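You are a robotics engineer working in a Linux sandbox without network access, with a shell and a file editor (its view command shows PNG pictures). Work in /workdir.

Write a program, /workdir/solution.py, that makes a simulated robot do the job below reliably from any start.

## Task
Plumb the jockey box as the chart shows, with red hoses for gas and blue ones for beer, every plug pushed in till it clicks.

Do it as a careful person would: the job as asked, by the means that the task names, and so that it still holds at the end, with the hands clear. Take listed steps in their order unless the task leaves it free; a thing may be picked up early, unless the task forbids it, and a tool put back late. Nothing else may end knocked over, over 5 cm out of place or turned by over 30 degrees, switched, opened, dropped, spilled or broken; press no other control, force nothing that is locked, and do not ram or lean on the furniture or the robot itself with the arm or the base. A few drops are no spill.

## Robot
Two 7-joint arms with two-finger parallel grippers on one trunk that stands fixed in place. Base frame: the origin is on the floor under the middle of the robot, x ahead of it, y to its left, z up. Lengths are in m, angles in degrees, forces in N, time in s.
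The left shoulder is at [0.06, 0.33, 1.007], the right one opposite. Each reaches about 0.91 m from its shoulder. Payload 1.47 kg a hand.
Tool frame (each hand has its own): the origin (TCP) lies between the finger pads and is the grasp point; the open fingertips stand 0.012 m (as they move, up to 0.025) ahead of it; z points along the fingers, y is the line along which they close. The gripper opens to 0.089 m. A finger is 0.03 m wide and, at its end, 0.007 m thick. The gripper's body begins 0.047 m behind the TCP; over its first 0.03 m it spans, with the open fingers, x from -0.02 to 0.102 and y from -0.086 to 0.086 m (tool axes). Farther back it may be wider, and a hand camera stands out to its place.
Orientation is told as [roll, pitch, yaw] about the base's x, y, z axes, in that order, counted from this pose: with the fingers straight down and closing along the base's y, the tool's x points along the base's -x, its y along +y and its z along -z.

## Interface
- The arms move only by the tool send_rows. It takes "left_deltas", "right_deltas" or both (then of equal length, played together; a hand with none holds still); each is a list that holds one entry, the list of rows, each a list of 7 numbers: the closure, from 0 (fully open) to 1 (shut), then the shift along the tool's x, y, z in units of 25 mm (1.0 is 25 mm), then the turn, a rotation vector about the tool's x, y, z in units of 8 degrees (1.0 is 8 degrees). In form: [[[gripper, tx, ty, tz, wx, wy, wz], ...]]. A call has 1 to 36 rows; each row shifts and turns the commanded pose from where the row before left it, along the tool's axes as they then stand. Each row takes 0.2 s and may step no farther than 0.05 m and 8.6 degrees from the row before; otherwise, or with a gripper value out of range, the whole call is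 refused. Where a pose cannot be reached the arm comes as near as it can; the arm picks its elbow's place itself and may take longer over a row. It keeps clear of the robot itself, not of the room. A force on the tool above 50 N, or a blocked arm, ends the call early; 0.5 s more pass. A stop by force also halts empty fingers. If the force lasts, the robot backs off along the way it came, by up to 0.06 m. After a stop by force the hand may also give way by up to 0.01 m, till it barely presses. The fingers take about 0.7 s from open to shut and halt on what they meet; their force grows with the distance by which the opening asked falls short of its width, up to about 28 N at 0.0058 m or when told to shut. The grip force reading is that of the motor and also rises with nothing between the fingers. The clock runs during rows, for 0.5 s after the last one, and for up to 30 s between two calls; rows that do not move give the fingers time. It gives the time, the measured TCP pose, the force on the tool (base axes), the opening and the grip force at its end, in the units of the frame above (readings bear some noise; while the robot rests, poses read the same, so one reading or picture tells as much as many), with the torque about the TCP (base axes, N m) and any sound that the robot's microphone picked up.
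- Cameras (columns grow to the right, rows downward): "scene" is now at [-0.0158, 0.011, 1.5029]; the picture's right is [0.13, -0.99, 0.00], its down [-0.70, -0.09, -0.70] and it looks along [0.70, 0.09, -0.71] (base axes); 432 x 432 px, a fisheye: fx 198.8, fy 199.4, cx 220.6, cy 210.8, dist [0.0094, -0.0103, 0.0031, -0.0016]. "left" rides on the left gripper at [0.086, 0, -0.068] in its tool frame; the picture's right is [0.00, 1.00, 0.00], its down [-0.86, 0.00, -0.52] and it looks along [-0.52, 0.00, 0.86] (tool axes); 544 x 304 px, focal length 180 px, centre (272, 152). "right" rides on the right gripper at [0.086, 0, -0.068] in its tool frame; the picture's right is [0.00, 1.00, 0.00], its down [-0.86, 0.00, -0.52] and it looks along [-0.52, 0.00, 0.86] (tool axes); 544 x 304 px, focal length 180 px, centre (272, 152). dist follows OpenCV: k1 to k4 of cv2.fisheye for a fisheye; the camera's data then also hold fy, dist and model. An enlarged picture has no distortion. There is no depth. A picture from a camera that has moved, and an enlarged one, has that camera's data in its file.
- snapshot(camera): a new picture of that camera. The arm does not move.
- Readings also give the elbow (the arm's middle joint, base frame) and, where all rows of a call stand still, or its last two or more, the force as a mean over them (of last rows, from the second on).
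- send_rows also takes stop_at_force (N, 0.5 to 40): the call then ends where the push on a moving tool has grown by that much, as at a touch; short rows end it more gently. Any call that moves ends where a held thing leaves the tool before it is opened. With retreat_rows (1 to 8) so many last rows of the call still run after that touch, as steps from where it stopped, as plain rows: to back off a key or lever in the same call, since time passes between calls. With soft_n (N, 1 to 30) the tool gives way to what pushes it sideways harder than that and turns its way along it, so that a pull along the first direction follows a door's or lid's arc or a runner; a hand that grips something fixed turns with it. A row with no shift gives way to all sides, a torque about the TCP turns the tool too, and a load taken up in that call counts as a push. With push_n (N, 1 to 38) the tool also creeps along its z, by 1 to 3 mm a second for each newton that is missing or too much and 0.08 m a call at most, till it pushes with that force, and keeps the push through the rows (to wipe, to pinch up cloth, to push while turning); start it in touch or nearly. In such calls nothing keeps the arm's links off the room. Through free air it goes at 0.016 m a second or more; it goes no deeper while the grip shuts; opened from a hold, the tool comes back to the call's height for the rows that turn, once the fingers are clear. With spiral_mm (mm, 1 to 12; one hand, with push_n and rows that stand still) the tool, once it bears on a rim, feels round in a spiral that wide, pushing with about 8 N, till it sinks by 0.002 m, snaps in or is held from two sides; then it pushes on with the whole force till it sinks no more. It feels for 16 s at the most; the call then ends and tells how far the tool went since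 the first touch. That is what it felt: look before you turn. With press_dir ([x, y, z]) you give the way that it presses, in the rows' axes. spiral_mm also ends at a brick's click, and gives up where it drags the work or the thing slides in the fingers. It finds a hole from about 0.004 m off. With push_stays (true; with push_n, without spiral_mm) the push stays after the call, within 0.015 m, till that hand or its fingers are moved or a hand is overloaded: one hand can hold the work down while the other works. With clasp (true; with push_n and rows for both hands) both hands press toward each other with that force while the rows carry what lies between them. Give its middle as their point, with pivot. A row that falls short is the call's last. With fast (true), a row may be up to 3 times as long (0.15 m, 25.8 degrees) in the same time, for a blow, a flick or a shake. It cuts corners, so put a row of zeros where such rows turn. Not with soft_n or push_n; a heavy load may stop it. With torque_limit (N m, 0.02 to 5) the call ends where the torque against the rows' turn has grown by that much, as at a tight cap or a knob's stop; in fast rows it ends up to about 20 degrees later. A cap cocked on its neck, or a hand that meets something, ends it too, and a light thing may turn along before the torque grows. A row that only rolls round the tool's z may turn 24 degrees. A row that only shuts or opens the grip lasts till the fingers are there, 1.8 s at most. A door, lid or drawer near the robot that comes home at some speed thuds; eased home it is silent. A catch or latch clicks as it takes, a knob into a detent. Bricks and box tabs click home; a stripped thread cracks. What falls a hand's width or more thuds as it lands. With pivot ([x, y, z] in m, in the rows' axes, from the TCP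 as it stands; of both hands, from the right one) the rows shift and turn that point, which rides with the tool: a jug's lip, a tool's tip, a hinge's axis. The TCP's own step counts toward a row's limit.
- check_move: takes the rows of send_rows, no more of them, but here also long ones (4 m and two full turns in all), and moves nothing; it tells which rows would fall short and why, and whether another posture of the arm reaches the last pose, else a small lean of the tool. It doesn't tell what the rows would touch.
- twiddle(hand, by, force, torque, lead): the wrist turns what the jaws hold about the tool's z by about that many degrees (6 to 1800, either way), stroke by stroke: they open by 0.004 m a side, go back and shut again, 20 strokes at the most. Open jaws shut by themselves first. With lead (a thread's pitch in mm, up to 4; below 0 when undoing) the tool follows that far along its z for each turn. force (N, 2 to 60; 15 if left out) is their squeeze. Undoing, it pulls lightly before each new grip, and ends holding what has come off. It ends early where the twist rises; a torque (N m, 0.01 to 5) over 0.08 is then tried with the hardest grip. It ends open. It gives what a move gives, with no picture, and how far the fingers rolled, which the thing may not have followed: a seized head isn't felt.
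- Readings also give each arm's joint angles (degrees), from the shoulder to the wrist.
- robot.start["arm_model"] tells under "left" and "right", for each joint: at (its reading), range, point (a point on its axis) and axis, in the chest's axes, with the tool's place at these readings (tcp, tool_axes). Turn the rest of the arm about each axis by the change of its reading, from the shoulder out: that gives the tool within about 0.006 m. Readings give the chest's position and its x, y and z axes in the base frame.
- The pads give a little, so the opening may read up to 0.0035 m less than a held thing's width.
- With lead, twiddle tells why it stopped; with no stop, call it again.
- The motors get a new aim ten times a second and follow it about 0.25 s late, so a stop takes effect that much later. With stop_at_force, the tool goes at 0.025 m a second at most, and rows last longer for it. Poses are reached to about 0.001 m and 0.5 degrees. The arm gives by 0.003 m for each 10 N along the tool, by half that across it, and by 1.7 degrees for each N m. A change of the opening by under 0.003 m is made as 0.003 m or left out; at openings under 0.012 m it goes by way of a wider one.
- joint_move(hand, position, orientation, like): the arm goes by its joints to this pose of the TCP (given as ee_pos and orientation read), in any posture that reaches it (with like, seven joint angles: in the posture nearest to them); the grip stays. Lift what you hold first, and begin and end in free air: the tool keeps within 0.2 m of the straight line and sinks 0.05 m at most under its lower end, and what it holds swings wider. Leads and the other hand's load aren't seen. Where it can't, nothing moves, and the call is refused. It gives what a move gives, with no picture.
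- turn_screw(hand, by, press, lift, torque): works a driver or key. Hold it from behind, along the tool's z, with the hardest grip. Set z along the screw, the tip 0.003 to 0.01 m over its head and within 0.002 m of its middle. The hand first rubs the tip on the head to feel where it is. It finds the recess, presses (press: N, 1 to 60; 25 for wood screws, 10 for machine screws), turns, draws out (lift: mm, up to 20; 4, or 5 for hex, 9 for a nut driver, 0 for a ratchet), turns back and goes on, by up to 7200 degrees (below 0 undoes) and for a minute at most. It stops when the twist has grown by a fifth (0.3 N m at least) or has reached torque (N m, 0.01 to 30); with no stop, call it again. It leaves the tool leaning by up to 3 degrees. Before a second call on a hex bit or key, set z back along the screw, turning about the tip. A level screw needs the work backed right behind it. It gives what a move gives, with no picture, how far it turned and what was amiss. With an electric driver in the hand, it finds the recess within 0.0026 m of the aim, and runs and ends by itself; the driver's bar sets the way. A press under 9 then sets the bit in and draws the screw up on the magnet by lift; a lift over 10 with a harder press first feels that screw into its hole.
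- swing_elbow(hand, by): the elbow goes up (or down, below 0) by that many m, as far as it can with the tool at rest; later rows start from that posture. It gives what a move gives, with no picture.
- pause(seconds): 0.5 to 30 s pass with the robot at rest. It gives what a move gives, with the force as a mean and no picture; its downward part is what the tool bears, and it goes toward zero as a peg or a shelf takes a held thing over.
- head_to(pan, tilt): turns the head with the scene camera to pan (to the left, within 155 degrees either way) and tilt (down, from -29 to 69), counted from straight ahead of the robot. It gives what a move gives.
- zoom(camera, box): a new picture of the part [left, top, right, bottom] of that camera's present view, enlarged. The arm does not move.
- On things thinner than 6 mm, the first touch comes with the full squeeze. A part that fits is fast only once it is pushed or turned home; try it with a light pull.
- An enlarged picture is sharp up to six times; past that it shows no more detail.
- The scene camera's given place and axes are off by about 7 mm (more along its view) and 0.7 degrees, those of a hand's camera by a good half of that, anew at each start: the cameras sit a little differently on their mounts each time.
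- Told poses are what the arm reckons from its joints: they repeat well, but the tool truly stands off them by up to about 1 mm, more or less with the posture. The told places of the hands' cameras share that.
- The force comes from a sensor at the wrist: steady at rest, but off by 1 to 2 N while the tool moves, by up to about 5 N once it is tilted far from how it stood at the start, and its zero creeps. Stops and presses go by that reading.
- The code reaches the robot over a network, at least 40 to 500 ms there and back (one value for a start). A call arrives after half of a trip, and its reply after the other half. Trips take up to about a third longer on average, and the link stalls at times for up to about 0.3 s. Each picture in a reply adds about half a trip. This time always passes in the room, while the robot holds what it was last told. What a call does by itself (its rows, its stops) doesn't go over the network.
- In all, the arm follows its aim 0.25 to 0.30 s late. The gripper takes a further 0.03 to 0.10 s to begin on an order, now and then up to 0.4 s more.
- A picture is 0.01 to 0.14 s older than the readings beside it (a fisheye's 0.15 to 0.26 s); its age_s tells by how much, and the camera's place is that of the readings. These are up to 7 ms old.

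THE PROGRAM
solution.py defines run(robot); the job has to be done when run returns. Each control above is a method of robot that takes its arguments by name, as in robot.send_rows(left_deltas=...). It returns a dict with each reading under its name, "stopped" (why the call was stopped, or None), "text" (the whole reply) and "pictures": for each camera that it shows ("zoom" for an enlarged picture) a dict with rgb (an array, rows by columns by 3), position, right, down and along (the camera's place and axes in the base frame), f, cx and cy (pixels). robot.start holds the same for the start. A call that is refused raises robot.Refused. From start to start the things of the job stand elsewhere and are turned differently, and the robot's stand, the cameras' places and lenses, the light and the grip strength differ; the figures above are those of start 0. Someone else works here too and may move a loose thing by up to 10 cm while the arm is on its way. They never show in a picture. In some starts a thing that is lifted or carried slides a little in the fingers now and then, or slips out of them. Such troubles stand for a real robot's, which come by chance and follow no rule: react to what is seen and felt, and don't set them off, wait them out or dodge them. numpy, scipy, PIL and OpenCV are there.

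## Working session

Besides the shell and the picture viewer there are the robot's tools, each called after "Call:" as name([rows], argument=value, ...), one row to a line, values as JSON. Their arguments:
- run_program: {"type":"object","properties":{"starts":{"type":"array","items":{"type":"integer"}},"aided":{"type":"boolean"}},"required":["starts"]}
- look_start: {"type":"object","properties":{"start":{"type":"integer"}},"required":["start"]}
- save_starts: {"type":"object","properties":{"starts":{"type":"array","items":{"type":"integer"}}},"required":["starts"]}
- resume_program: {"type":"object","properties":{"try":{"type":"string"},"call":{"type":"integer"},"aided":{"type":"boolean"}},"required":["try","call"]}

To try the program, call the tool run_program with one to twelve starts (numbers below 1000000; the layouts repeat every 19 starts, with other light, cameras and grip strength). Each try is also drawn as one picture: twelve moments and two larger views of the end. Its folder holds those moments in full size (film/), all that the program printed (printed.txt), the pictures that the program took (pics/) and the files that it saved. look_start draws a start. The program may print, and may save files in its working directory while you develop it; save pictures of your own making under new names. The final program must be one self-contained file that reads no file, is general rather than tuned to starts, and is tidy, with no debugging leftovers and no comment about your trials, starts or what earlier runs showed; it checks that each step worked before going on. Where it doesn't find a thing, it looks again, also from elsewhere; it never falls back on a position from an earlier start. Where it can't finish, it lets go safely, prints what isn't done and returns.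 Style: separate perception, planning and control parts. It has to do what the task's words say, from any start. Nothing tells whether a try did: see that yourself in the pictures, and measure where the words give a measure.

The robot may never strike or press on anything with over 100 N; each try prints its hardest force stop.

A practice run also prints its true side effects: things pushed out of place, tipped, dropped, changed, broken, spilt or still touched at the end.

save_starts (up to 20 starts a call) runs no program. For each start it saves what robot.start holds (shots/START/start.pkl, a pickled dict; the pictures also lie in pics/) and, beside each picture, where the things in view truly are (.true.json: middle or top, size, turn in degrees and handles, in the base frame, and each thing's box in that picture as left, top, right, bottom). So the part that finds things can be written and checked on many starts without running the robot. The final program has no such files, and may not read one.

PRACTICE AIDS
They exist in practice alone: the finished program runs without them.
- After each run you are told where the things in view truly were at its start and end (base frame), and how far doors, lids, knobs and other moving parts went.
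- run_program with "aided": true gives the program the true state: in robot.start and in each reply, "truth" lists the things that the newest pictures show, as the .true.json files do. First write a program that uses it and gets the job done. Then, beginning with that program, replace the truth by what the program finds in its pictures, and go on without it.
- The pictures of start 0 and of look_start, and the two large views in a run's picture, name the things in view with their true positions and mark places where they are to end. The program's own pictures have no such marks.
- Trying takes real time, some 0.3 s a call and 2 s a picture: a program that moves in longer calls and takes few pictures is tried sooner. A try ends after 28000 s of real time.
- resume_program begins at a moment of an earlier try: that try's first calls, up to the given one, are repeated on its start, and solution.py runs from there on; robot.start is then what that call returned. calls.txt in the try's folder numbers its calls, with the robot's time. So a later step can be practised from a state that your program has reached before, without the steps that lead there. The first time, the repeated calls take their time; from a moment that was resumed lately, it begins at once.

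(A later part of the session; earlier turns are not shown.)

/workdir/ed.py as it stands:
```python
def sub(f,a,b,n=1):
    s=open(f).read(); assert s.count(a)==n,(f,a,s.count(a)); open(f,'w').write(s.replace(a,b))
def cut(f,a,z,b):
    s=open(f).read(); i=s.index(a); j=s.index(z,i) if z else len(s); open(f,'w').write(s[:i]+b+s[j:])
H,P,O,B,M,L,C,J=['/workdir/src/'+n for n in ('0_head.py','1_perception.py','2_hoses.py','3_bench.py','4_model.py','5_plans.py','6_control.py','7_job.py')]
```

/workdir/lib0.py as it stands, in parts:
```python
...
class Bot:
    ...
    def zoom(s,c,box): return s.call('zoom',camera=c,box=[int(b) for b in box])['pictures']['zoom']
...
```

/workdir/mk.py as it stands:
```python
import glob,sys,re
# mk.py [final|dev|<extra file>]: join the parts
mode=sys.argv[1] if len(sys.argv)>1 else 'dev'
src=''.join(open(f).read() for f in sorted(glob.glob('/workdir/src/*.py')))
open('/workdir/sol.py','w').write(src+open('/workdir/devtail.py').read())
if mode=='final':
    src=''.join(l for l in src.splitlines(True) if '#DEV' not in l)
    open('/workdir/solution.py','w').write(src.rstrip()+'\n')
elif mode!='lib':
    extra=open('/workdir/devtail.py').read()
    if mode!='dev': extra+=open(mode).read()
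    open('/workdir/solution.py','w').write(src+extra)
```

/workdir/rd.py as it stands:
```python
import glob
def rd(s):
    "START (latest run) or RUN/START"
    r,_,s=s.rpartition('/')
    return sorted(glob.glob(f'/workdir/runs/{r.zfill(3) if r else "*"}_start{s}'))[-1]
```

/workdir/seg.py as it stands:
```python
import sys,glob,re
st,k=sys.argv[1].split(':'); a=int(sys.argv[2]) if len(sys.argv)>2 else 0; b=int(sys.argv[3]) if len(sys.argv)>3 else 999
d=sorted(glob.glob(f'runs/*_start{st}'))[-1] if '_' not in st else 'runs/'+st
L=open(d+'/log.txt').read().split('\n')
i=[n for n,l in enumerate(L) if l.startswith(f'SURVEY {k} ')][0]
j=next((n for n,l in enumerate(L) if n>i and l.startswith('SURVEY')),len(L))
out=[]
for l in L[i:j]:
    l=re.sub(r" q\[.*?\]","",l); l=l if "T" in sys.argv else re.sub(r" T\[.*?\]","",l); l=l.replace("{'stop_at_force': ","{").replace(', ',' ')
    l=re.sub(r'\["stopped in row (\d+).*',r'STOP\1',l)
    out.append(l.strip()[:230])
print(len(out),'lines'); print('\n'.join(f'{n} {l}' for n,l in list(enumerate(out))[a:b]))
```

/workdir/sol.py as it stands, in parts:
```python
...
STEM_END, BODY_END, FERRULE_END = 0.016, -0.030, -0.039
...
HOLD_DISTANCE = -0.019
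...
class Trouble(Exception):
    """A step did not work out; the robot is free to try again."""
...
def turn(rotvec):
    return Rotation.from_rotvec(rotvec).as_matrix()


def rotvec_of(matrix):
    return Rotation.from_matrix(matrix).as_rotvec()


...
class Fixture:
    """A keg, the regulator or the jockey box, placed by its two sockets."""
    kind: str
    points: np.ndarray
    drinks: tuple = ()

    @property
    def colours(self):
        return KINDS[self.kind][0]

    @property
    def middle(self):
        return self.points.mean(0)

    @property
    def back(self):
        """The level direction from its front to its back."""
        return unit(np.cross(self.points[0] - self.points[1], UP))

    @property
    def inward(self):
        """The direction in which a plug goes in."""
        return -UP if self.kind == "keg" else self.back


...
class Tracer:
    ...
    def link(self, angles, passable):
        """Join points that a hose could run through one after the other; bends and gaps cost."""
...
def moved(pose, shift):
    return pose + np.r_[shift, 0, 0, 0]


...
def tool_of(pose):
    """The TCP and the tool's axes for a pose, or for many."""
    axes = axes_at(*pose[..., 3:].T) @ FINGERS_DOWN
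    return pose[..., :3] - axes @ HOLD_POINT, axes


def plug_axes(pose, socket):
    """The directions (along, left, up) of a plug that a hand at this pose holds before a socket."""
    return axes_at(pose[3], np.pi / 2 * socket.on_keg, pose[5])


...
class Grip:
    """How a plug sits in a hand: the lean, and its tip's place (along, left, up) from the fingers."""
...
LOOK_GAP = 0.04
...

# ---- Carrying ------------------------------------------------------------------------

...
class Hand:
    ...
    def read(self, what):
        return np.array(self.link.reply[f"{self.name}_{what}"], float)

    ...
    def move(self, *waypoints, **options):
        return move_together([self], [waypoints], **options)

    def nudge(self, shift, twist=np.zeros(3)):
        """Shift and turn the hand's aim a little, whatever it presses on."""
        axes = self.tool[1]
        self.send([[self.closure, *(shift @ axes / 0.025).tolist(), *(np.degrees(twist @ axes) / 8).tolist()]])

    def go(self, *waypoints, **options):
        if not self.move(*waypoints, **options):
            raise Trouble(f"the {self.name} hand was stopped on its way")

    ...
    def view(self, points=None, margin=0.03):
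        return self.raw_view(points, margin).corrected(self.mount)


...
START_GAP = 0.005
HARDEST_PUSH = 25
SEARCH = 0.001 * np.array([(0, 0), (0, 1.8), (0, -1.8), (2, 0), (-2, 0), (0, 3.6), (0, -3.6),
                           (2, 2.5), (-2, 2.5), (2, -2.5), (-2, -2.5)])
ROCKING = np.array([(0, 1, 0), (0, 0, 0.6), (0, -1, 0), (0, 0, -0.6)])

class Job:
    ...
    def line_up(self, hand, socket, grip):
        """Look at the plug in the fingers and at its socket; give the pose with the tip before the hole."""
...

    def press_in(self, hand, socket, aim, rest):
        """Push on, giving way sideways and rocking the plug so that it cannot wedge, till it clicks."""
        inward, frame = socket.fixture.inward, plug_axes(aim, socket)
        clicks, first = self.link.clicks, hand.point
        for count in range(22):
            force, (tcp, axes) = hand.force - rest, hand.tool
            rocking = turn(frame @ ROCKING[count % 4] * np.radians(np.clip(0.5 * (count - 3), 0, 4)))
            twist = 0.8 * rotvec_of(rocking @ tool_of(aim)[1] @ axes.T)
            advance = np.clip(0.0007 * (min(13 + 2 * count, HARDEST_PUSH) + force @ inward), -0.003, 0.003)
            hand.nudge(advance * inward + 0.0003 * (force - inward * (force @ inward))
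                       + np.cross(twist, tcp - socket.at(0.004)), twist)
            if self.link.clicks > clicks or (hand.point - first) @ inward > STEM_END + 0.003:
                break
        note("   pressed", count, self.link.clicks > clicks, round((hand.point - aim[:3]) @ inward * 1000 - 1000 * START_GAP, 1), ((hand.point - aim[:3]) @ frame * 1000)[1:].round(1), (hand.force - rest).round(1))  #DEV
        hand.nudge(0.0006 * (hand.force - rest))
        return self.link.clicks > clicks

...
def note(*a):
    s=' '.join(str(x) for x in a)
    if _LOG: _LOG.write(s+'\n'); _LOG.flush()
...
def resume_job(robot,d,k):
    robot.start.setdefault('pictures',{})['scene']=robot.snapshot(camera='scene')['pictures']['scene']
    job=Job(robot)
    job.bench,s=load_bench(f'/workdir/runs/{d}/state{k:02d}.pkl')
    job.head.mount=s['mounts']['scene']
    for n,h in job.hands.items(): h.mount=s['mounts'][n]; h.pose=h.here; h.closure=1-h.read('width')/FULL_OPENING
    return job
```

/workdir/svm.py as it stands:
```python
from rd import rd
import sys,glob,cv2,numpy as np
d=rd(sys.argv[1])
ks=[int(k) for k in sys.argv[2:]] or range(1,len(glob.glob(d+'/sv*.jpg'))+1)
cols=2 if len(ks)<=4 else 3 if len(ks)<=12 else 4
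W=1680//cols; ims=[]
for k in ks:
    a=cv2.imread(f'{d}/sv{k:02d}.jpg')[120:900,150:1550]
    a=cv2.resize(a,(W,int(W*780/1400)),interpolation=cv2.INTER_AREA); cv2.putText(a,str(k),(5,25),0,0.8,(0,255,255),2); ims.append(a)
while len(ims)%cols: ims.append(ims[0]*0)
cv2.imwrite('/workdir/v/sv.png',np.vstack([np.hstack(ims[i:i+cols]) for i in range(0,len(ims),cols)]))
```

```bash
cd /workdir && cp -r src src_v5 && python - <<'EOF'
from ed import *
cut(J,"    def press_in(self","    # ---- Carrying",'''    def ease_along(self, hand, socket, aim, rest, pushes):
        """Push a plug along its socket with these forces in turn, and yield its depth after each.

        The hand gives way to what pushes the plug sideways or bends it, and rocks it, so that it cannot wedge.
        """
        inward, frame, trim = socket.fixture.inward, plug_axes(aim, socket), np.zeros(3)
        for count, push in enumerate(pushes):
            (force, torque), (tcp, axes) = hand.load - rest, hand.tool
            lever = tcp - hand.point + HOLD_DISTANCE * inward - 0.008 * inward
            trim = np.clip(trim + BENDING_GIVE * (torque + np.cross(lever, force)) @ frame * [0, 1, 1], -0.09, 0.09)
            rocking = ROCKING[count % 4] * np.clip(count - 3, 0, 5)
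            twist = 0.8 * rotvec_of(turn(frame @ (trim + rocking)) @ tool_of(aim)[1] @ axes.T)
            advance = np.clip(0.0007 * (push + force @ inward), -0.003, 0.003)
            hand.nudge(advance * inward + 0.0003 * (force - inward * (force @ inward)) + np.cross(twist, lever), twist)
            note("      bend", ((torque + np.cross(lever, force)) @ frame).round(2), np.degrees(trim).round(1))  #DEV
            yield (hand.point - aim[:3]) @ inward - START_GAP

    def press_in(self, hand, socket, aim, rest):
        """Push on till the plug clicks home or will not go farther; give how far it went."""
        clicks, depths = self.link.clicks, []
        for depth in self.ease_along(hand, socket, aim, rest, PUSHES):
            depths.append(depth)
            socket.filled = self.link.clicks > clicks
            if socket.filled or depth - depths[0] > STEM_END + 0.003 or len(depths) > 6 and depth - depths[0] < 0.001:
                break
        note("   pressed", len(depths) - 1, socket.filled, round(depth * 1000, 1), (hand.force - rest[0]).round(1))  #DEV
        hand.nudge(0.0004 * (hand.force - rest[0]))
        return depth - depths[0]

    def draw_out(self, hand, socket, aim, rest):
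        for depth in self.ease_along(hand, socket, aim, rest, PULLS):
            if depth < 0.003 and (hand.force - rest[0]) @ socket.fixture.inward < 3:
                break

    def push_home(self, hand, socket, grip):
        """Feel for the hole round the place where it was seen, and press the plug in."""
        inward, rest = socket.fixture.inward, hand.load
        start = self.line_up(hand, socket, grip)
        face, presses = 0.0, 0
        for left, up in SEARCH:
            aim = moved(start, plug_axes(start, socket) @ [0, left, up])
            hand.go(moved(aim, -0.007 * inward), step=0.005, stop_at_force=8)
            hand.move(aim, step=0.004, stop_at_force=6)
            hand.move(moved(aim, (START_GAP + face + 0.008) * inward), step=0.0016, stop_at_force=9)
            depth = (hand.point - aim[:3]) @ inward - START_GAP
            note("   mouth", left, up, round(depth * 1000, 1))  #DEV
            if not hand.holds_plug or presses == 3:
                break
            if depth > face + 0.0025:
                presses += 1
                face = depth if self.press_in(hand, socket, aim, rest) < 0.001 else face
                if socket.filled:
                    return
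                self.draw_out(hand, socket, aim, rest)
            face = min(face, depth)
            hand.move(moved(aim, -0.003 * inward), step=0.004, stop_at_force=15)
        hand.move(moved(start, -LOOK_GAP * inward), step=0.005, stop_at_force=15)
        raise Trouble(f"no click at {socket}")

''')
sub(J,"HARDEST_PUSH = 25\n","PUSHES = np.minimum(13 + 2 * np.arange(24), 25 + 0.25 * np.arange(24))\nPULLS = -np.minimum(4 + np.arange(24), 14)\n# How far the hand turns, in radians, for each newton metre that bends a plug in its socket.\nBENDING_GIVE = 0.05\n")
sub(J,"ROCKING = np.array([(0, 1, 0), (0, 0, 0.6), (0, -1, 0), (0, 0, -0.6)])","ROCKING = np.radians([(0, 0.5, 0), (0, 0, 0.3), (0, -0.5, 0), (0, 0, -0.3)])")
sub(C,'''    @property
    def holds_plug(self):''','''    @property
    def load(self):
        return np.array([self.force, self.read("torque")])

    @property
    def holds_plug(self):''')
EOF
cat > x3.py <<'EOF'
def run(robot):
    CASES={691:(12,'left','regulator','stout','red',7),1047:(21,'left','box','cider','blue',8),305:(7,'right','keg','cider','red',2),512:(9,'right','keg','cider','red',4)}
    t=robot.start['time_s']; n=min(CASES,key=lambda c:abs(TIMES[c]-t))
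    k,hn,kind,drink,colour,hk=CASES[n]
    job=resume_job(robot,'030_start133',k)
    for h in job.hands.values(): h.closure=1.0
    hand=job.hands[hn]
    s=next(s for s in job.bench.sockets if s.fixture.kind==kind and s.drink==drink and s.colour==colour)
    H=_pk.load(open(f'/workdir/runs/030_start133/held{hk:02d}.pkl','rb'))
    try:
        job.push_home(hand,s,Grip(H['lean'],H['tip']))
    except Trouble as e: print(e)
    print(n,s.filled)
TIMES={691:1527,1047:2321,305:741,512:1150}
EOF
grep -n "^ *\(691\|1047\|305\|512\)\b" runs/030_start133/calls.txt | cut -c1-150; python mk.py x3.py
```

```text
305:305 741.4 s zoom
512:512 1110.5 s zoom
691:691 1527.3 s zoom
1047:1047 2321.8 s zoom
```

Call:
resume_program(try="runs/030_start133", call=691)

```text
start 133: the program ran to its end; ended at 1551 s after 26 calls; force stops 0; side effects: jockey red hose a is still touched; jockey red hose b is still touched; jockey blue hose is still touched; picture: runs/031_start133/film.png
truly, at the start (base frame, m): blue hose middle [0.47, 0.097, 0.744]; blue hose plug middle [0.468, 0.443, 0.748], turned 178.0 degrees; blue hose plug middle [0.469, -0.248, 0.748], turned 176.0 degrees; red hose middle [0.511, 0.102, 0.744]; red hose plug middle [0.518, 0.448, 0.748], turned 176.0 degrees; red hose plug middle [0.505, -0.243, 0.748], turned 177.0 degrees; blue hose middle [0.579, 0.021, 0.744]; blue hose plug middle [0.562, 0.366, 0.748], turned 176.0 degrees; blue hose plug middle [0.595, -0.324, 0.748], turned 127.0 degrees; red hose middle [0.6, 0.141, 0.744]; red hose plug middle [0.581, 0.486, 0.748], turned 166.0 degrees; red hose plug middle [0.617, -0.204, 0.748], turned 129.0 degrees
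truly, at the end (base frame, m): blue hose middle [0.472, 0.228, 0.744]; blue hose plug middle [0.485, 0.574, 0.748], turned -177.0 degrees; blue hose plug middle [0.475, -0.119, 0.748], turned 81.0 degrees; red hose middle [0.536, 0.058, 0.818]; red hose plug middle [0.694, 0.277, 0.792], turned -81.0 degrees; red hose plug middle [0.507, -0.231, 0.959], turned 167.0 degrees; blue hose middle [0.648, 0.23, 0.819]; blue hose plug middle [0.714, 0.391, 0.917], turned -59.0 degrees; blue hose plug middle [0.679, 0.05, 0.8], turned -120.0 degrees; red hose middle [0.634, 0.013, 0.852]; red hose plug middle [0.692, 0.214, 0.792], turned -40.0 degrees; red hose plug middle [0.703, -0.202, 0.92], turned -149.0 degrees; twin gas regulator middle [0.785, 0.24, 0.873], turned -94.0 degrees; small stout keg middle [0.716, 0.418, 0.823], turned -95.0 degrees; small cider keg middle [0.709, -0.228, 0.823], turned -77.0 degrees; jockey box middle [0.862, 0.015, 0.874], turned -90.0 degrees
691 True
```

```bash
cd /workdir; python svm.py 134 15 16 17 18 19 20
```

```text
(no output)
```

View /workdir/v/sv.png

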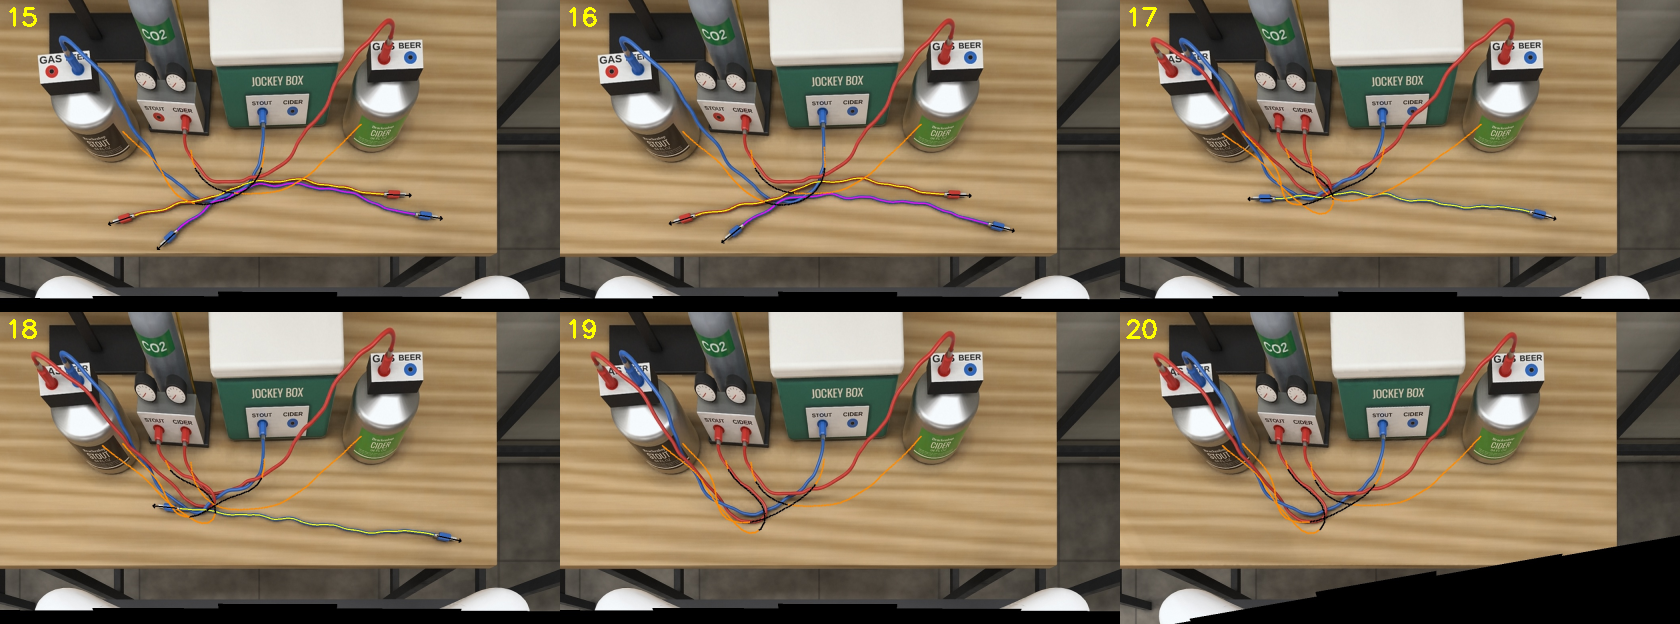

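```bash
cd /workdir && sed -E 's/ q\[[^]]*\]//; s/, / /g' runs/031_start133/log.txt | cut -c1-150
```

```text
   ring 0.91 [-0.  -0.2  0.3] plug 0.32 [ 0.2 -0.5 -0.1] 0.7
   held01 standoff [35.   0.  -0.9] call 3
   t1530.0 l [0.6611 0.2787 0.7904] [0.2 -16.9 -3.9] F[-0.5 -0.5 -0.1] T[0.05 -0.09 -0.03] w0.0167 {'stop_at_force': 8} 
   t1531.0 l [0.6683 0.2781 0.7923] [0.1 -16.4 -3.3] F[-0.5 -0.3 -0.1] T[0.01 -0.07 -0.03] w0.0167 {'stop_at_force': 6} 
   t1533.6 l [0.6784 0.2777 0.7912] [0.1 -16.6 -3.3] F[2.9 -0.6 -1.7] T[0.01 -0.08 -0.04] w0.0167 {'stop_at_force': 9} ["stopped in row 9 (left hand):
   mouth 0.0 0.0 5.3
   t1534.4 l [0.6784 0.2779 0.7912] [0.1 -16.5 -3.8] F[-3.3 0.3 1.1] T[-0.02 -0.1 -0.02] w0.0167  
      bend [0.02 0.   0.01] [0. 0. 0.]
   t1535.2 l [0.6807 0.2771 0.7911] [0.2 -16.8 -3.2] F[-5.7 0.5 2.2] T[0.01 -0.05 -0.02] w0.0167  
      bend [-0.02 -0.06  0.01] [ 0.  -0.2  0.1]
   t1536.0 l [0.6815 0.277 0.7912] [0.2 -16.5 -3.3] F[-10.8 0.4 3.0] T[0.02 -0.02 -0.02] w0.0167  
      bend [ 0.   -0.02  0.01] [ 0.  -0.2  0.1]
   t1536.8 l [0.6824 0.2775 0.791] [-0.2 -16.7 -3.6] F[-15.8 1.0 4.5] T[0.02 0.08 -0.01] w0.0167  
      bend [ 0.02 -0.06  0.02] [ 0.  -0.4  0.2]
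   t1537.6 l [0.6832 0.277 0.7912] [0.1 -16.4 -3.0] F[-19.0 1.9 3.7] T[0.04 0.16 0.02] w0.0167  
      bend [ 0.01 -0.02  0.03] [ 0.  -0.4  0.2]
   t1538.4 l [0.6835 0.277 0.7911] [0.3 -16.5 -3.1] F[-24.4 1.9 5.8] T[0.02 0.18 0.0] w0.0167  
      bend [ 0.01 -0.03  0.03] [ 0.  -0.5  0.3]
   t1539.2 l [0.6851 0.2766 0.7905] [-0.1 -17.8 -2.8] F[-19.9 0.4 3.0] T[0.1 0.48 0.02] w0.0167  
      bend [-0.01 -0.05  0.02] [ 0.  -0.7  0.4]
   t1540.0 l [0.6853 0.277 0.7908] [0.1 -17.1 -3.5] F[-26.3 1.0 3.5] T[0.02 0.38 0.25] w0.0167  
      bend [0.08 0.26 0.08] [0.  0.1 0.6]
   t1540.8 l [0.6853 0.2766 0.7922] [0.1 -14.7 -2.4] F[-27.1 1.6 2.4] T[-0.08 0.29 0.18] w0.0167  
      bend [0.   0.04 0.31] [0.  0.2 1.5]
   t1541.6 l [0.6856 0.276 0.7915] [0.0 -15.9 -1.0] F[-25.2 2.0 1.5] T[0.09 0.46 -0.14] w0.0167  
      bend [-0.1  -0.12  0.22] [ 0.  -0.2  2.1]
   t1542.4 l [0.6859 0.2764 0.7906] [0.2 -18.0 -1.3] F[-29.4 2.3 4.4] T[0.07 0.78 0.08] w0.0167  
      bend [ 0.05  0.07 -0.12] [0.  0.1 1.8]
   t1543.2 l [0.686 0.2767 0.7914] [0.3 -16.7 -2.1] F[-25.4 0.8 -0.5] T[-0.09 0.34 0.35] w0.0167  
      bend [0.   0.41 0.09] [0.  1.2 2. ]
   t1544.0 l [0.686 0.276 0.7921] [0.1 -13.9 -1.2] F[-32.9 3.0 3.1] T[-0.05 0.23 0.02] w0.0167  
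      bend [-0.1  -0.12  0.41] [0.  0.9 3.2]
   t1544.8 l [0.6861 0.276 0.7915] [0.2 -15.7 0.2] F[-22.6 2.8 -2.5] T[0.05 0.45 -0.37] w0.0167  
      bend [-0.09 -0.28  0.02] [0.  0.1 3.2]
   t1545.6 l [0.6864 0.2761 0.7909] [0.2 -17.8 -0.4] F[-31.2 2.8 3.5] T[0.01 0.73 0.01] w0.0167  
      bend [-0.01 -0.02 -0.39] [0.  0.  2.1]
   t1546.4 l [0.6863 0.2765 0.7914] [-0.3 -16.9 -1.7] F[-25.3 0.3 -1.3] T[0.0 0.44 0.46] w0.0167  
      bend [-0.06  0.29  0.  ] [0.  0.8 2.1]
   t1547.2 l [0.6865 0.2766 0.7922] [0.4 -14.1 -1.1] F[-34.6 2.4 2.3] T[0.0 0.33 0.12] w0.0167  
      bend [-0.01 -0.04  0.54] [0.  0.7 3.7]
   t1548.0 l [0.6866 0.2759 0.7914] [0.1 -16.0 0.6] F[-25.2 2.8 -1.6] T[0.08 0.56 -0.4] w0.0173  
      bend [-0.03 -0.24  0.14] [0.  0.  4.1]
   t1548.8 l [0.6868 0.2761 0.7907] [0.0 -17.9 0.3] F[-32.2 3.0 2.5] T[0.05 0.79 -0.21] w0.0173  
      bend [ 0.01  0.07 -0.42] [0.  0.2 2.9]
   t1549.7 l [0.6868 0.2767 0.7915] [0.1 -16.7 -1.3] F[-27.2 0.2 -0.9] T[-0.02 0.41 0.45] w0.0173  ['heard: snap']
      bend [-0.03  0.3  -0.22] [0.  1.1 2.2]
   pressed 19 True 13.8 [-26.7   0.3  -1. ]
   t1550.5 l [0.6864 0.2767 0.7909] [0.1 -17.5 -1.7] F[-3.7 -0.7 -9.8] T[-0.01 0.35 0.16] w0.0167  
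```

Call:
resume_program(try="runs/030_start133", call=512)

```text
start 133: the program ran to its end; ended at 1126 s after 17 calls; force stops 0; side effects: jockey cider is still touched; jockey red hose b is still touched; picture: runs/032_start133/film.png
truly, at the start (base frame, m): blue hose middle [0.47, 0.097, 0.744]; blue hose plug middle [0.468, 0.443, 0.748], turned 178.0 degrees; blue hose plug middle [0.469, -0.248, 0.748], turned 176.0 degrees; red hose middle [0.511, 0.102, 0.744]; red hose plug middle [0.518, 0.448, 0.748], turned 176.0 degrees; red hose plug middle [0.505, -0.243, 0.748], turned 177.0 degrees; blue hose middle [0.579, 0.021, 0.744]; blue hose plug middle [0.562, 0.366, 0.748], turned 176.0 degrees; blue hose plug middle [0.595, -0.324, 0.748], turned 127.0 degrees; red hose middle [0.6, 0.141, 0.744]; red hose plug middle [0.581, 0.486, 0.748], turned 166.0 degrees; red hose plug middle [0.617, -0.204, 0.748], turned 129.0 degrees
truly, at the end (base frame, m): blue hose middle [0.473, 0.228, 0.744]; blue hose plug middle [0.485, 0.575, 0.748], turned -169.0 degrees; blue hose plug middle [0.475, -0.119, 0.748], turned 129.0 degrees; red hose middle [0.512, 0.102, 0.744]; red hose plug middle [0.518, 0.448, 0.748], turned 153.0 degrees; red hose plug middle [0.505, -0.243, 0.748], turned 152.0 degrees; blue hose middle [0.53, -0.091, 0.744]; blue hose plug middle [0.564, 0.254, 0.748], turned 176.0 degrees; blue hose plug middle [0.474, -0.432, 0.748], turned 155.0 degrees; red hose middle [0.637, 0.01, 0.857]; red hose plug middle [0.692, 0.213, 0.792], turned -41.0 degrees; red hose plug middle [0.719, -0.209, 0.918], turned -150.0 degrees; small cider keg middle [0.721, -0.234, 0.823], turned -88.0 degrees; jockey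 box middle [0.862, 0.015, 0.874], turned -90.0 degrees
512 True
```

```bash
cd /workdir && sed -E 's/ q\[[^]]*\]//; s/, / /g' runs/032_start133/log.txt | cut -c1-130
```

```text
   ring 0.81 [-0.   0.4  0. ] plug 0.25 [ 0.1  1.2 -1.3] 3.0
   held01 standoff [35.   0.  -0.6] call 3
   t1113.2 r [0.7191 -0.2094 0.9547] [-0.4 70.9 -150.6] F[0.1 0.5 -0.3] T[-0.07 -0.02 0.0] w0.0165 {'stop_at_force': 8} 
   t1114.2 r [0.7197 -0.2096 0.9488] [-0.4 70.9 -150.6] F[0.1 0.3 -0.7] T[-0.04 -0.05 0.03] w0.0165 {'stop_at_force': 6} 
   t1116.6 r [0.7194 -0.2082 0.9352] [-0.4 70.9 -150.6] F[0.0 0.3 -0.4] T[-0.05 -0.02 0.03] w0.0165 {'stop_at_force': 9} 
   mouth 0.0 0.0 8.4
   t1117.4 r [0.7188 -0.2088 0.9334] [-0.4 70.9 -150.6] F[1.8 1.1 -0.3] T[-0.01 -0.07 0.07] w0.0165  
      bend [0. 0. 0.] [0. 0. 0.]
   t1118.3 r [0.7189 -0.2089 0.9324] [-0.1 71.1 -150.6] F[-4.0 -1.2 4.3] T[-0.04 0.05 0.07] w0.0165  
      bend [-0.04 -0.01 -0.02] [ 0. -0. -0.]
   t1119.1 r [0.7188 -0.2089 0.9323] [-0.4 71.4 -150.8] F[-2.4 -0.4 6.4] T[-0.01 -0.05 0.05] w0.0165  
      bend [-0.03 -0.01 -0.02] [ 0.  -0.  -0.1]
   t1119.9 r [0.7186 -0.2089 0.9318] [-0.2 71.7 -150.6] F[-2.2 -0.7 9.1] T[0.01 -0.1 0.06] w0.0165  
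      bend [-0.01 -0.01 -0.  ] [ 0.  -0.1 -0.1]
   t1120.7 r [0.7189 -0.2091 0.9313] [-1.0 71.7 -151.2] F[-3.7 -1.0 12.2] T[0.01 -0.11 0.04] w0.0165  
      bend [-0.03 -0.01 -0.01] [ 0.  -0.1 -0.1]
   t1121.5 r [0.7191 -0.2085 0.9306] [1.2 71.1 -149.0] F[-0.7 -0.3 13.5] T[0.06 -0.25 0.0] w0.0165  
      bend [ 0.   -0.02  0.02] [ 0.  -0.1 -0.1]
   t1122.4 r [0.7198 -0.2084 0.9289] [-0.2 69.9 -150.7] F[-0.5 0.0 15.2] T[0.04 -0.18 0.06] w0.0165  
      bend [0.03 0.   0.01] [ 0.  -0.1 -0. ]
   t1123.2 r [0.7197 -0.2088 0.9287] [-2.9 70.4 -152.9] F[-3.2 -0.5 19.0] T[0.0 -0.13 0.05] w0.0165  
      bend [-0.03 -0.11 -0.  ] [ 0.  -0.4 -0. ]
   t1124.1 r [0.7192 -0.2086 0.9285] [0.1 72.4 -150.1] F[0.8 0.6 20.3] T[-0.01 -0.12 0.04] w0.0167  
      bend [-0.   -0.16  0.04] [ 0.  -0.9  0.1]
   t1124.9 r [0.72 -0.2079 0.9271] [3.1 70.1 -147.6] F[-0.9 -0.8 22.6] T[0.1 -0.25 0.02] w0.0167  
      bend [-0.01 -0.34  0.01] [ 0.  -1.9  0.1]
   t1125.7 r [0.7215 -0.2075 0.9214] [0.0 67.0 -150.1] F[1.6 0.7 18.6] T[0.11 -0.37 0.02] w0.0167  ['heard: snap']
      bend [-0.   -0.14 -0.04] [ 0.  -2.3  0. ]
   pressed 10 True 22.2 [ 1.6  0.4 19. ]
   t1126.5 r [0.7216 -0.2075 0.9213] [-0.1 66.4 -150.3] F[3.7 0.8 10.9] T[0.08 -0.41 0.05] w0.0167  
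```

Call:
resume_program(try="runs/030_start133", call=1047)

```text
start 133: the program ran to its end; ended at 2337 s after 12 calls; force stops 0; side effects: jockey blue hose a is still touched; jockey blue hose b is still touched; jockey red hose is still touched; picture: runs/033_start133/film.png
truly, at the start (base frame, m): blue hose middle [0.47, 0.097, 0.744]; blue hose plug middle [0.468, 0.443, 0.748], turned 178.0 degrees; blue hose plug middle [0.469, -0.248, 0.748], turned 176.0 degrees; red hose middle [0.511, 0.102, 0.744]; red hose plug middle [0.518, 0.448, 0.748], turned 176.0 degrees; red hose plug middle [0.505, -0.243, 0.748], turned 177.0 degrees; blue hose middle [0.579, 0.021, 0.744]; blue hose plug middle [0.562, 0.366, 0.748], turned 176.0 degrees; blue hose plug middle [0.595, -0.324, 0.748], turned 127.0 degrees; red hose middle [0.6, 0.141, 0.744]; red hose plug middle [0.581, 0.486, 0.748], turned 166.0 degrees; red hose plug middle [0.617, -0.204, 0.748], turned 129.0 degrees
truly, at the end (base frame, m): blue hose middle [0.504, -0.148, 0.8]; blue hose plug middle [0.679, -0.02, 0.8], turned -42.0 degrees; blue hose plug middle [0.533, -0.371, 0.953], turned 145.0 degrees; red hose middle [0.545, 0.022, 0.751]; red hose plug middle [0.678, 0.273, 0.791], turned 85.0 degrees; red hose plug middle [0.522, -0.312, 0.748], turned 165.0 degrees; blue hose middle [0.594, 0.232, 0.834]; blue hose plug middle [0.679, 0.05, 0.8], turned -125.0 degrees; red hose middle [0.656, 0.001, 0.836]; red hose plug middle [0.685, 0.21, 0.792], turned -31.0 degrees; jockey box middle [0.862, 0.015, 0.874], turned -90.0 degrees; small cider keg middle [0.709, -0.228, 0.823], turned -77.0 degrees; twin gas regulator middle [0.776, 0.24,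 0.873], turned -91.0 degrees; small stout keg middle [0.716, 0.418, 0.823], turned -95.0 degrees
1047 True
```

```bash
cd /workdir; sed -E 's/ q\[[^]]*\]//; s/, / /g' runs/033_start133/log.txt | cut -c1-130; python seg.py 133:21 28 36 2>/dev/null | head -3; python seg.py 030_start133:21 28 36
```

```text
   ring 0.83 [-0.   1.2 -0.8] plug 0.22 [ 0.1 -0.4 -0.5] 0.1
   held01 standoff [35.   0.  -2.1] call 3
   t2327.2 l [0.6465 -0.0214 0.7997] [0.0 -24.2 0.3] F[-0.6 0.0 -0.4] T[0.01 -0.08 -0.06] w0.0167 {'stop_at_force': 8} 
   t2328.1 l [0.6519 -0.0213 0.7996] [0.0 -24.1 0.3] F[-0.6 -0.2 -0.4] T[0.02 -0.08 -0.04] w0.0167 {'stop_at_force': 6} 
   t2330.9 l [0.6642 -0.0209 0.8005] [0.0 -24.0 0.4] F[3.2 -1.3 -1.5] T[0.0 -0.08 -0.09] w0.0167 {'stop_at_force': 9} ["stopped in
   mouth 0.0 0.0 6.3
   t2331.7 l [0.6642 -0.021 0.8006] [0.2 -23.8 0.4] F[-3.1 0.6 0.9] T[0.04 -0.06 -0.01] w0.0167  
      bend [ 0.   -0.02 -0.  ] [ 0.  -0.1 -0. ]
   t2332.6 l [0.666 -0.0208 0.8003] [-0.1 -24.4 0.2] F[-5.3 1.2 1.4] T[0.07 -0.01 0.01] w0.0167  
      bend [ 0.   -0.04  0.01] [ 0.  -0.2  0. ]
   t2333.4 l [0.6664 -0.0209 0.8005] [0.2 -23.9 0.2] F[-12.4 3.8 4.0] T[0.1 0.05 0.07] w0.0167  
      bend [ 0.02 -0.01  0.01] [ 0.  -0.2  0.1]
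   t2334.2 l [0.6669 -0.0208 0.8004] [0.1 -24.0 0.1] F[-16.8 4.1 4.2] T[0.12 0.13 0.04] w0.0167  
      bend [ 0.    0.   -0.02] [ 0.  -0.2 -0. ]
   t2335.0 l [0.6671 -0.021 0.8008] [0.1 -23.6 -0.1] F[-19.4 3.8 3.1] T[0.13 0.21 0.01] w0.0167  
      bend [ 0.02  0.01 -0.07] [ 0.  -0.2 -0.2]
   t2335.8 l [0.6728 -0.0207 0.8005] [-0.3 -24.1 0.3] F[-12.8 0.5 0.1] T[0.04 0.19 -0.02] w0.0167  ['heard: snap']
      bend [ 0.03 -0.01 -0.08] [ 0.  -0.2 -0.4]
   pressed 5 True 14.9 [-12.5   0.7   0.3]
   t2336.6 l [0.6729 -0.0205 0.8003] [-0.7 -24.5 0.1] F[1.1 -5.1 -5.4] T[-0.06 0.15 -0.22] w0.0167  
79 lines
28 t2311.1 r [0.5341 -0.3615 0.9585] [-0.2 -16.2 -89.5] F[-0.2 0.8 0.0] w0.0165 {6}
29 scene43 call 1046
30 t2321.8 l [0.6182 -0.0225 0.7991] [-0.4 -24.1 0.5] F[-0.2 -0.1 -0.3] w0.0167 {10}
31 ring 0.82 [-0.   0.8 -0.6] plug 0.22 [-0.  -0.8  0.1] -1.8
32 held08 standoff [35.   0.  -2.1] call 1048
33 t2324.4 l [0.6464 -0.021 0.8004] [0.3 -22.3 0.0] F[-0.4 -0.2 -0.3] w0.0167 {8}
34 t2325.4 l [0.6526 -0.021 0.799] [0.3 -21.9 -0.1] F[-0.3 -0.2 -0.3] w0.0167 {6}
35 t2327.2 l [0.6568 -0.021 0.7996] [0.0 -22.0 0.2] F[-0.3 -0.2 -0.1] w0.0167 {9} STOP6
```

```bash
cd /workdir && cat > x4.py <<'EOF'
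def run(robot):
    global PUSHES
    job=resume_job(robot,'030_start133',12)
    for h in job.hands.values(): h.closure=1.0
    hand=job.hands['left']
    s=next(s for s in job.bench.sockets if s.fixture.kind=='regulator' and s.drink=='stout')
    H=_pk.load(open(f'/workdir/runs/030_start133/held07.pkl','rb'))
    PUSHES=PUSHES[:9]
    old=job.draw_out; n=[0]
    def draw(hand,socket,aim,rest):
        n[0]+=1
        cv2.imwrite(f'stall{n[0]}.png',hand.view([hand.point,socket.point],0.03).rgb[:,:,::-1])
        if n[0]==1:
            v=job.head.robot.zoom(camera='scene',box=[150,130,222,202])['pictures']['zoom']['rgb']; cv2.imwrite('stallscene.png',v[:,:,::-1])
        note('DRAW'); old(hand,socket,aim,rest); note('DRAWN')
    job.draw_out=draw
    try:
        job.push_home(hand,s,Grip(H['lean'],H['tip']))
    except Trouble as e: print(e)
    print(s.filled)
    cv2.imwrite(f'stall9.png',hand.view([hand.point,s.point],0.03).rgb[:,:,::-1])
EOF
python mk.py x4.py
```

```text
(no output)
```

Call:
resume_program(try="runs/030_start133", call=691)

```text
start 133: the program ran to its end; ended at 1561 s after 39 calls; force stops 0; side effects: jockey red hose a is still touched; jockey red hose b is still touched; jockey blue hose is still touched; picture: runs/034_start133/film.png
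truly, at the start (base frame, m): blue hose middle [0.47, 0.097, 0.744]; blue hose plug middle [0.468, 0.443, 0.748], turned 178.0 degrees; blue hose plug middle [0.469, -0.248, 0.748], turned 176.0 degrees; red hose middle [0.511, 0.102, 0.744]; red hose plug middle [0.518, 0.448, 0.748], turned 176.0 degrees; red hose plug middle [0.505, -0.243, 0.748], turned 177.0 degrees; blue hose middle [0.579, 0.021, 0.744]; blue hose plug middle [0.562, 0.366, 0.748], turned 176.0 degrees; blue hose plug middle [0.595, -0.324, 0.748], turned 127.0 degrees; red hose middle [0.6, 0.141, 0.744]; red hose plug middle [0.581, 0.486, 0.748], turned 166.0 degrees; red hose plug middle [0.617, -0.204, 0.748], turned 129.0 degrees
truly, at the end (base frame, m): blue hose middle [0.472, 0.228, 0.744]; red hose middle [0.537, 0.058, 0.817]; red hose plug middle [0.696, 0.277, 0.791], turned -29.0 degrees; red hose plug middle [0.507, -0.231, 0.959], turned 165.0 degrees; blue hose middle [0.656, 0.234, 0.827]; blue hose plug middle [0.679, 0.05, 0.8], turned -121.0 degrees; red hose middle [0.639, 0.012, 0.848]; red hose plug middle [0.692, 0.213, 0.792], turned -39.0 degrees; red hose plug middle [0.703, -0.202, 0.92], turned -149.0 degrees; twin gas regulator middle [0.784, 0.24, 0.873], turned -94.0 degrees; small stout keg middle [0.716, 0.418, 0.823], turned -95.0 degrees; small cider keg middle [0.709, -0.228, 0.823], turned -77.0 degrees; jockey box middle [0.862, 0.015, 0.874], turned -90.0 degrees; plumbing chart middle [0.963, 0.451, 0.943], turned -88.0 degrees
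True
```

```bash
cd /workdir; sed -E 's/ q\[[^]]*\]//; s/, / /g' runs/034_start133/log.txt | grep -v bend | cut -c1-125; python - <<'EOF'
import cv2,numpy as np
d='/workdir/runs/034_start133/'
a=[cv2.imread(d+n) for n in('stall1.png','stall9.png','stallscene.png')]
a=[cv2.resize(x,(int(x.shape[1]*380/x.shape[0]),380)) for x in a]
cv2.imwrite('/workdir/v/a.png',np.hstack(a))
EOF
```

```text
   ring 0.92 [-0.  -0.2  0.2] plug 0.31 [ 0.  -0.5  0. ] 0.7
   held01 standoff [35.   0.  -0.9] call 3
   t1529.9 l [0.6618 0.2787 0.7912] [0.2 -16.5 -3.5] F[-0.6 -0.4 0.1] T[0.03 -0.09 -0.03] w0.0167 {'stop_at_force': 8} 
   t1530.9 l [0.668 0.2777 0.7911] [0.2 -17.0 -3.5] F[-0.8 -0.1 -0.2] T[-0.01 -0.12 -0.06] w0.0167 {'stop_at_force': 6} 
   t1533.4 l [0.6785 0.2776 0.7909] [0.0 -16.9 -3.5] F[3.2 -0.4 -1.6] T[0.02 -0.1 -0.04] w0.0167 {'stop_at_force': 9} ["stopp
   mouth 0.0 0.0 5.2
   t1534.2 l [0.6785 0.2776 0.7908] [0.1 -16.8 -3.4] F[-4.2 1.2 2.6] T[0.02 -0.13 0.0] w0.0167  
   t1535.0 l [0.6809 0.2774 0.7911] [0.1 -16.6 -3.5] F[-5.5 0.6 2.3] T[-0.01 -0.08 -0.02] w0.0167  
   t1535.8 l [0.6817 0.2774 0.7912] [0.1 -16.3 -3.5] F[-11.1 0.8 4.6] T[0.01 -0.04 -0.02] w0.0167  
   t1536.6 l [0.6823 0.2773 0.7911] [0.2 -16.6 -3.5] F[-16.0 1.1 5.0] T[0.01 0.05 -0.01] w0.0167  
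   t1537.4 l [0.6832 0.2772 0.7912] [0.3 -16.3 -3.4] F[-19.2 2.0 5.6] T[0.03 0.09 0.01] w0.0167  
   t1538.2 l [0.6836 0.277 0.7909] [-0.2 -16.9 -3.2] F[-23.0 2.3 4.4] T[0.06 0.3 0.01] w0.0167  
   t1539.0 l [0.6836 0.2771 0.7905] [0.1 -17.8 -3.2] F[-23.9 2.1 4.1] T[0.03 0.43 0.0] w0.0167  
   t1539.8 l [0.6851 0.2776 0.791] [0.2 -16.7 -3.9] F[-27.2 1.5 3.9] T[0.03 0.37 0.2] w0.0167  
   t1540.6 l [0.6854 0.2768 0.7918] [-0.2 -15.0 -2.6] F[-24.9 1.7 1.2] T[-0.02 0.27 0.14] w0.0167  
   pressed 8 False 12.2 [-24.4   1.8   1.1]
   t1541.4 l [0.6853 0.2769 0.7916] [-0.3 -15.6 -2.7] F[-3.3 -1.7 -9.4] T[0.0 0.28 0.05] w0.0167  
DRAW
   t1542.4 l [0.685 0.2771 0.7911] [0.3 -16.7 -3.2] F[-1.7 -0.9 -11.1] T[0.03 0.35 0.06] w0.0167  
   t1543.2 l [0.6848 0.2768 0.791] [0.3 -17.3 -2.7] F[2.8 -1.3 -10.6] T[0.0 0.28 -0.08] w0.0167  
   t1544.0 l [0.6848 0.2769 0.7909] [0.1 -17.4 -2.8] F[4.7 -1.2 -7.6] T[0.03 0.17 -0.04] w0.0165  
   t1544.8 l [0.6847 0.2769 0.7911] [0.0 -16.9 -2.7] F[4.6 -0.6 -5.5] T[0.02 0.03 -0.01] w0.0165  
   t1545.6 l [0.6845 0.2769 0.7915] [-0.1 -16.2 -2.6] F[6.1 -0.6 -4.6] T[0.0 -0.05 -0.03] w0.0165  
   t1546.4 l [0.6845 0.2766 0.7915] [0.3 -16.3 -2.2] F[9.3 -0.9 -3.8] T[0.0 -0.09 -0.1] w0.0165  
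   t1547.2 l [0.6844 0.2769 0.791] [0.2 -17.1 -2.6] F[8.0 -0.8 -2.8] T[0.06 -0.04 -0.04] w0.0165  
   t1548.1 l [0.6842 0.2772 0.7913] [0.1 -16.5 -3.4] F[9.5 -0.7 -2.5] T[0.03 -0.15 0.01] w0.0165  
   t1548.9 l [0.6799 0.2772 0.7926] [-0.2 -13.9 -2.8] F[2.8 -0.9 1.9] T[0.02 -0.24 -0.05] w0.0165  
   t1549.7 l [0.6743 0.2766 0.7919] [0.3 -15.0 -1.3] F[-0.8 0.5 3.2] T[0.04 -0.21 0.0] w0.0165  
DRAWN
   t1550.9 l [0.6615 0.2777 0.7833] [-0.1 -15.7 -3.6] F[-0.3 0.0 -0.2] T[-0.03 -0.05 -0.02] w0.0165 {'stop_at_force': 15} 
   t1551.9 l [0.661 0.2785 0.7928] [0.1 -16.4 -3.1] F[-0.4 -0.2 -0.4] T[0.01 -0.06 -0.03] w0.0165 {'stop_at_force': 8} 
   t1552.9 l [0.6686 0.2783 0.7919] [0.2 -16.9 -3.9] F[-0.5 -0.4 -0.3] T[0.01 -0.06 -0.03] w0.0167 {'stop_at_force': 6} 
   t1555.1 l [0.6799 0.2773 0.7915] [0.2 -16.3 -3.4] F[-4.7 -0.4 0.0] T[0.04 0.04 -0.01] w0.0165 {'stop_at_force': 9} 
   mouth 0.0 0.0018000000000000002 6.6
   t1555.9 l [0.6813 0.2775 0.7912] [0.2 -16.3 -3.4] F[-7.9 0.0 0.8] T[0.03 0.01 -0.02] w0.0167  
   t1556.7 l [0.6824 0.2772 0.7912] [-0.1 -16.5 -3.2] F[-11.4 0.0 1.4] T[-0.03 0.08 -0.1] w0.0167  
   t1557.5 l [0.6832 0.2772 0.7912] [0.1 -16.5 -3.1] F[-17.8 1.7 3.6] T[0.01 0.11 0.0] w0.0167  
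   t1558.3 l [0.6833 0.2774 0.7911] [0.2 -16.8 -3.5] F[-18.6 2.0 2.8] T[0.02 0.17 0.02] w0.0167  
   t1559.1 l [0.6838 0.2774 0.7912] [0.3 -16.6 -3.5] F[-21.6 2.0 3.3] T[0.04 0.22 0.0] w0.0167  
   t1559.9 l [0.6877 0.2769 0.7911] [-0.1 -16.8 -2.9] F[-15.7 1.3 1.1] T[0.01 0.23 -0.03] w0.0167  ['heard: snap']
   pressed 5 True 14.5 [-15.2   1.4   1. ]
   t1560.7 l [0.6877 0.2769 0.791] [-0.2 -17.2 -3.0] F[0.2 -0.4 -9.2] T[-0.01 0.29 -0.07] w0.0167  
```

View /workdir/v/a.png

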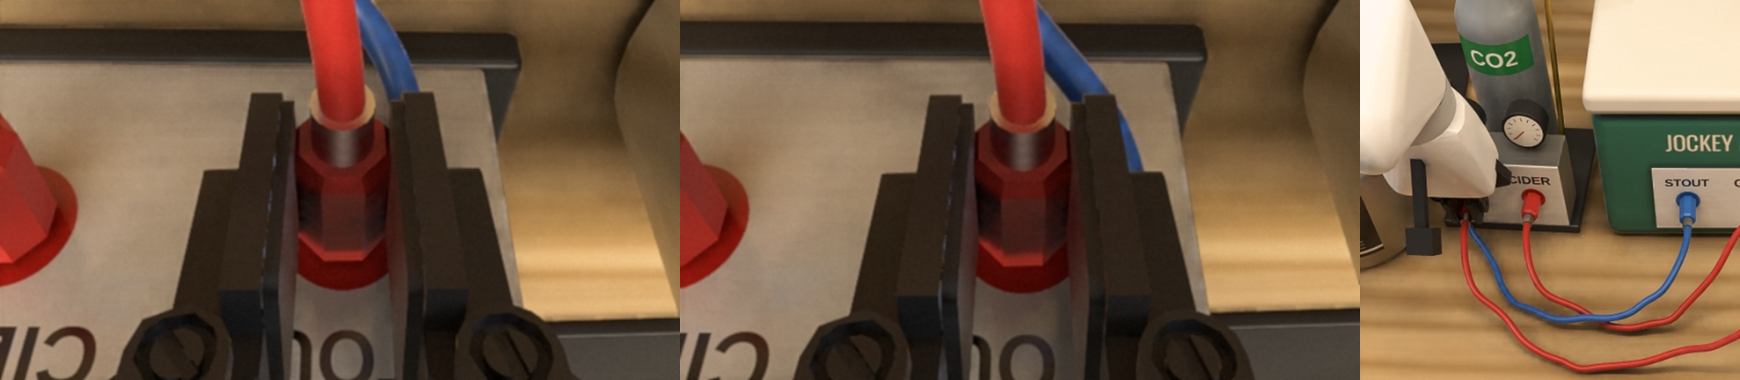

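```bash
cd /workdir && python - <<'EOF'
from ed import *
cut(J,"    def push_home(self","    # ---- Carrying",'''    def feel_in(self, hand, socket, start, rest):
        """Feel for the hole round the place where it was seen and press the plug in; unless it clicks, draw it out again."""
        inward, face = socket.fixture.inward, 0.0
        for left, up in SEARCH:
            aim = moved(start, plug_axes(start, socket) @ [0, left, up])
            hand.go(moved(aim, -0.007 * inward), step=0.005, stop_at_force=8)
            hand.move(aim, step=0.004, stop_at_force=6)
            hand.move(moved(aim, (START_GAP + face + 0.008) * inward), step=0.0016, stop_at_force=9)
            depth = (hand.point - aim[:3]) @ inward - START_GAP
            note("   mouth", left, up, round(depth * 1000, 1))  #DEV
            in_hole = hand.holds_plug and depth > face + 0.0025 and self.press_in(hand, socket, aim, rest) > 0.001
            if socket.filled:
                return
            if in_hole:
                self.draw_out(hand, socket, aim, rest)
            hand.move(moved(aim, -0.003 * inward), step=0.004, stop_at_force=15)
            if in_hole or not hand.holds_plug:
                return
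            face = depth

    def push_home(self, hand, socket, grip):
        standoff, rest = hand.pose, hand.load
        for _ in range(4):
            self.feel_in(hand, socket, self.line_up(hand, socket, grip), rest)
            if socket.filled:
                return
            hand.go(standoff, step=0.005, stop_at_force=15)
        raise Trouble(f"no click at {socket}")

''')
sub(J,"PUSHES = np.minimum(13 + 2 * np.arange(24), 25 + 0.25 * np.arange(24))","PUSHES = np.r_[13:25:2, 25:31:0.6]")
EOF
python svm.py 136 15 20 21 22 23 24 32 37 39 40 41
```

```text
(no output)
```

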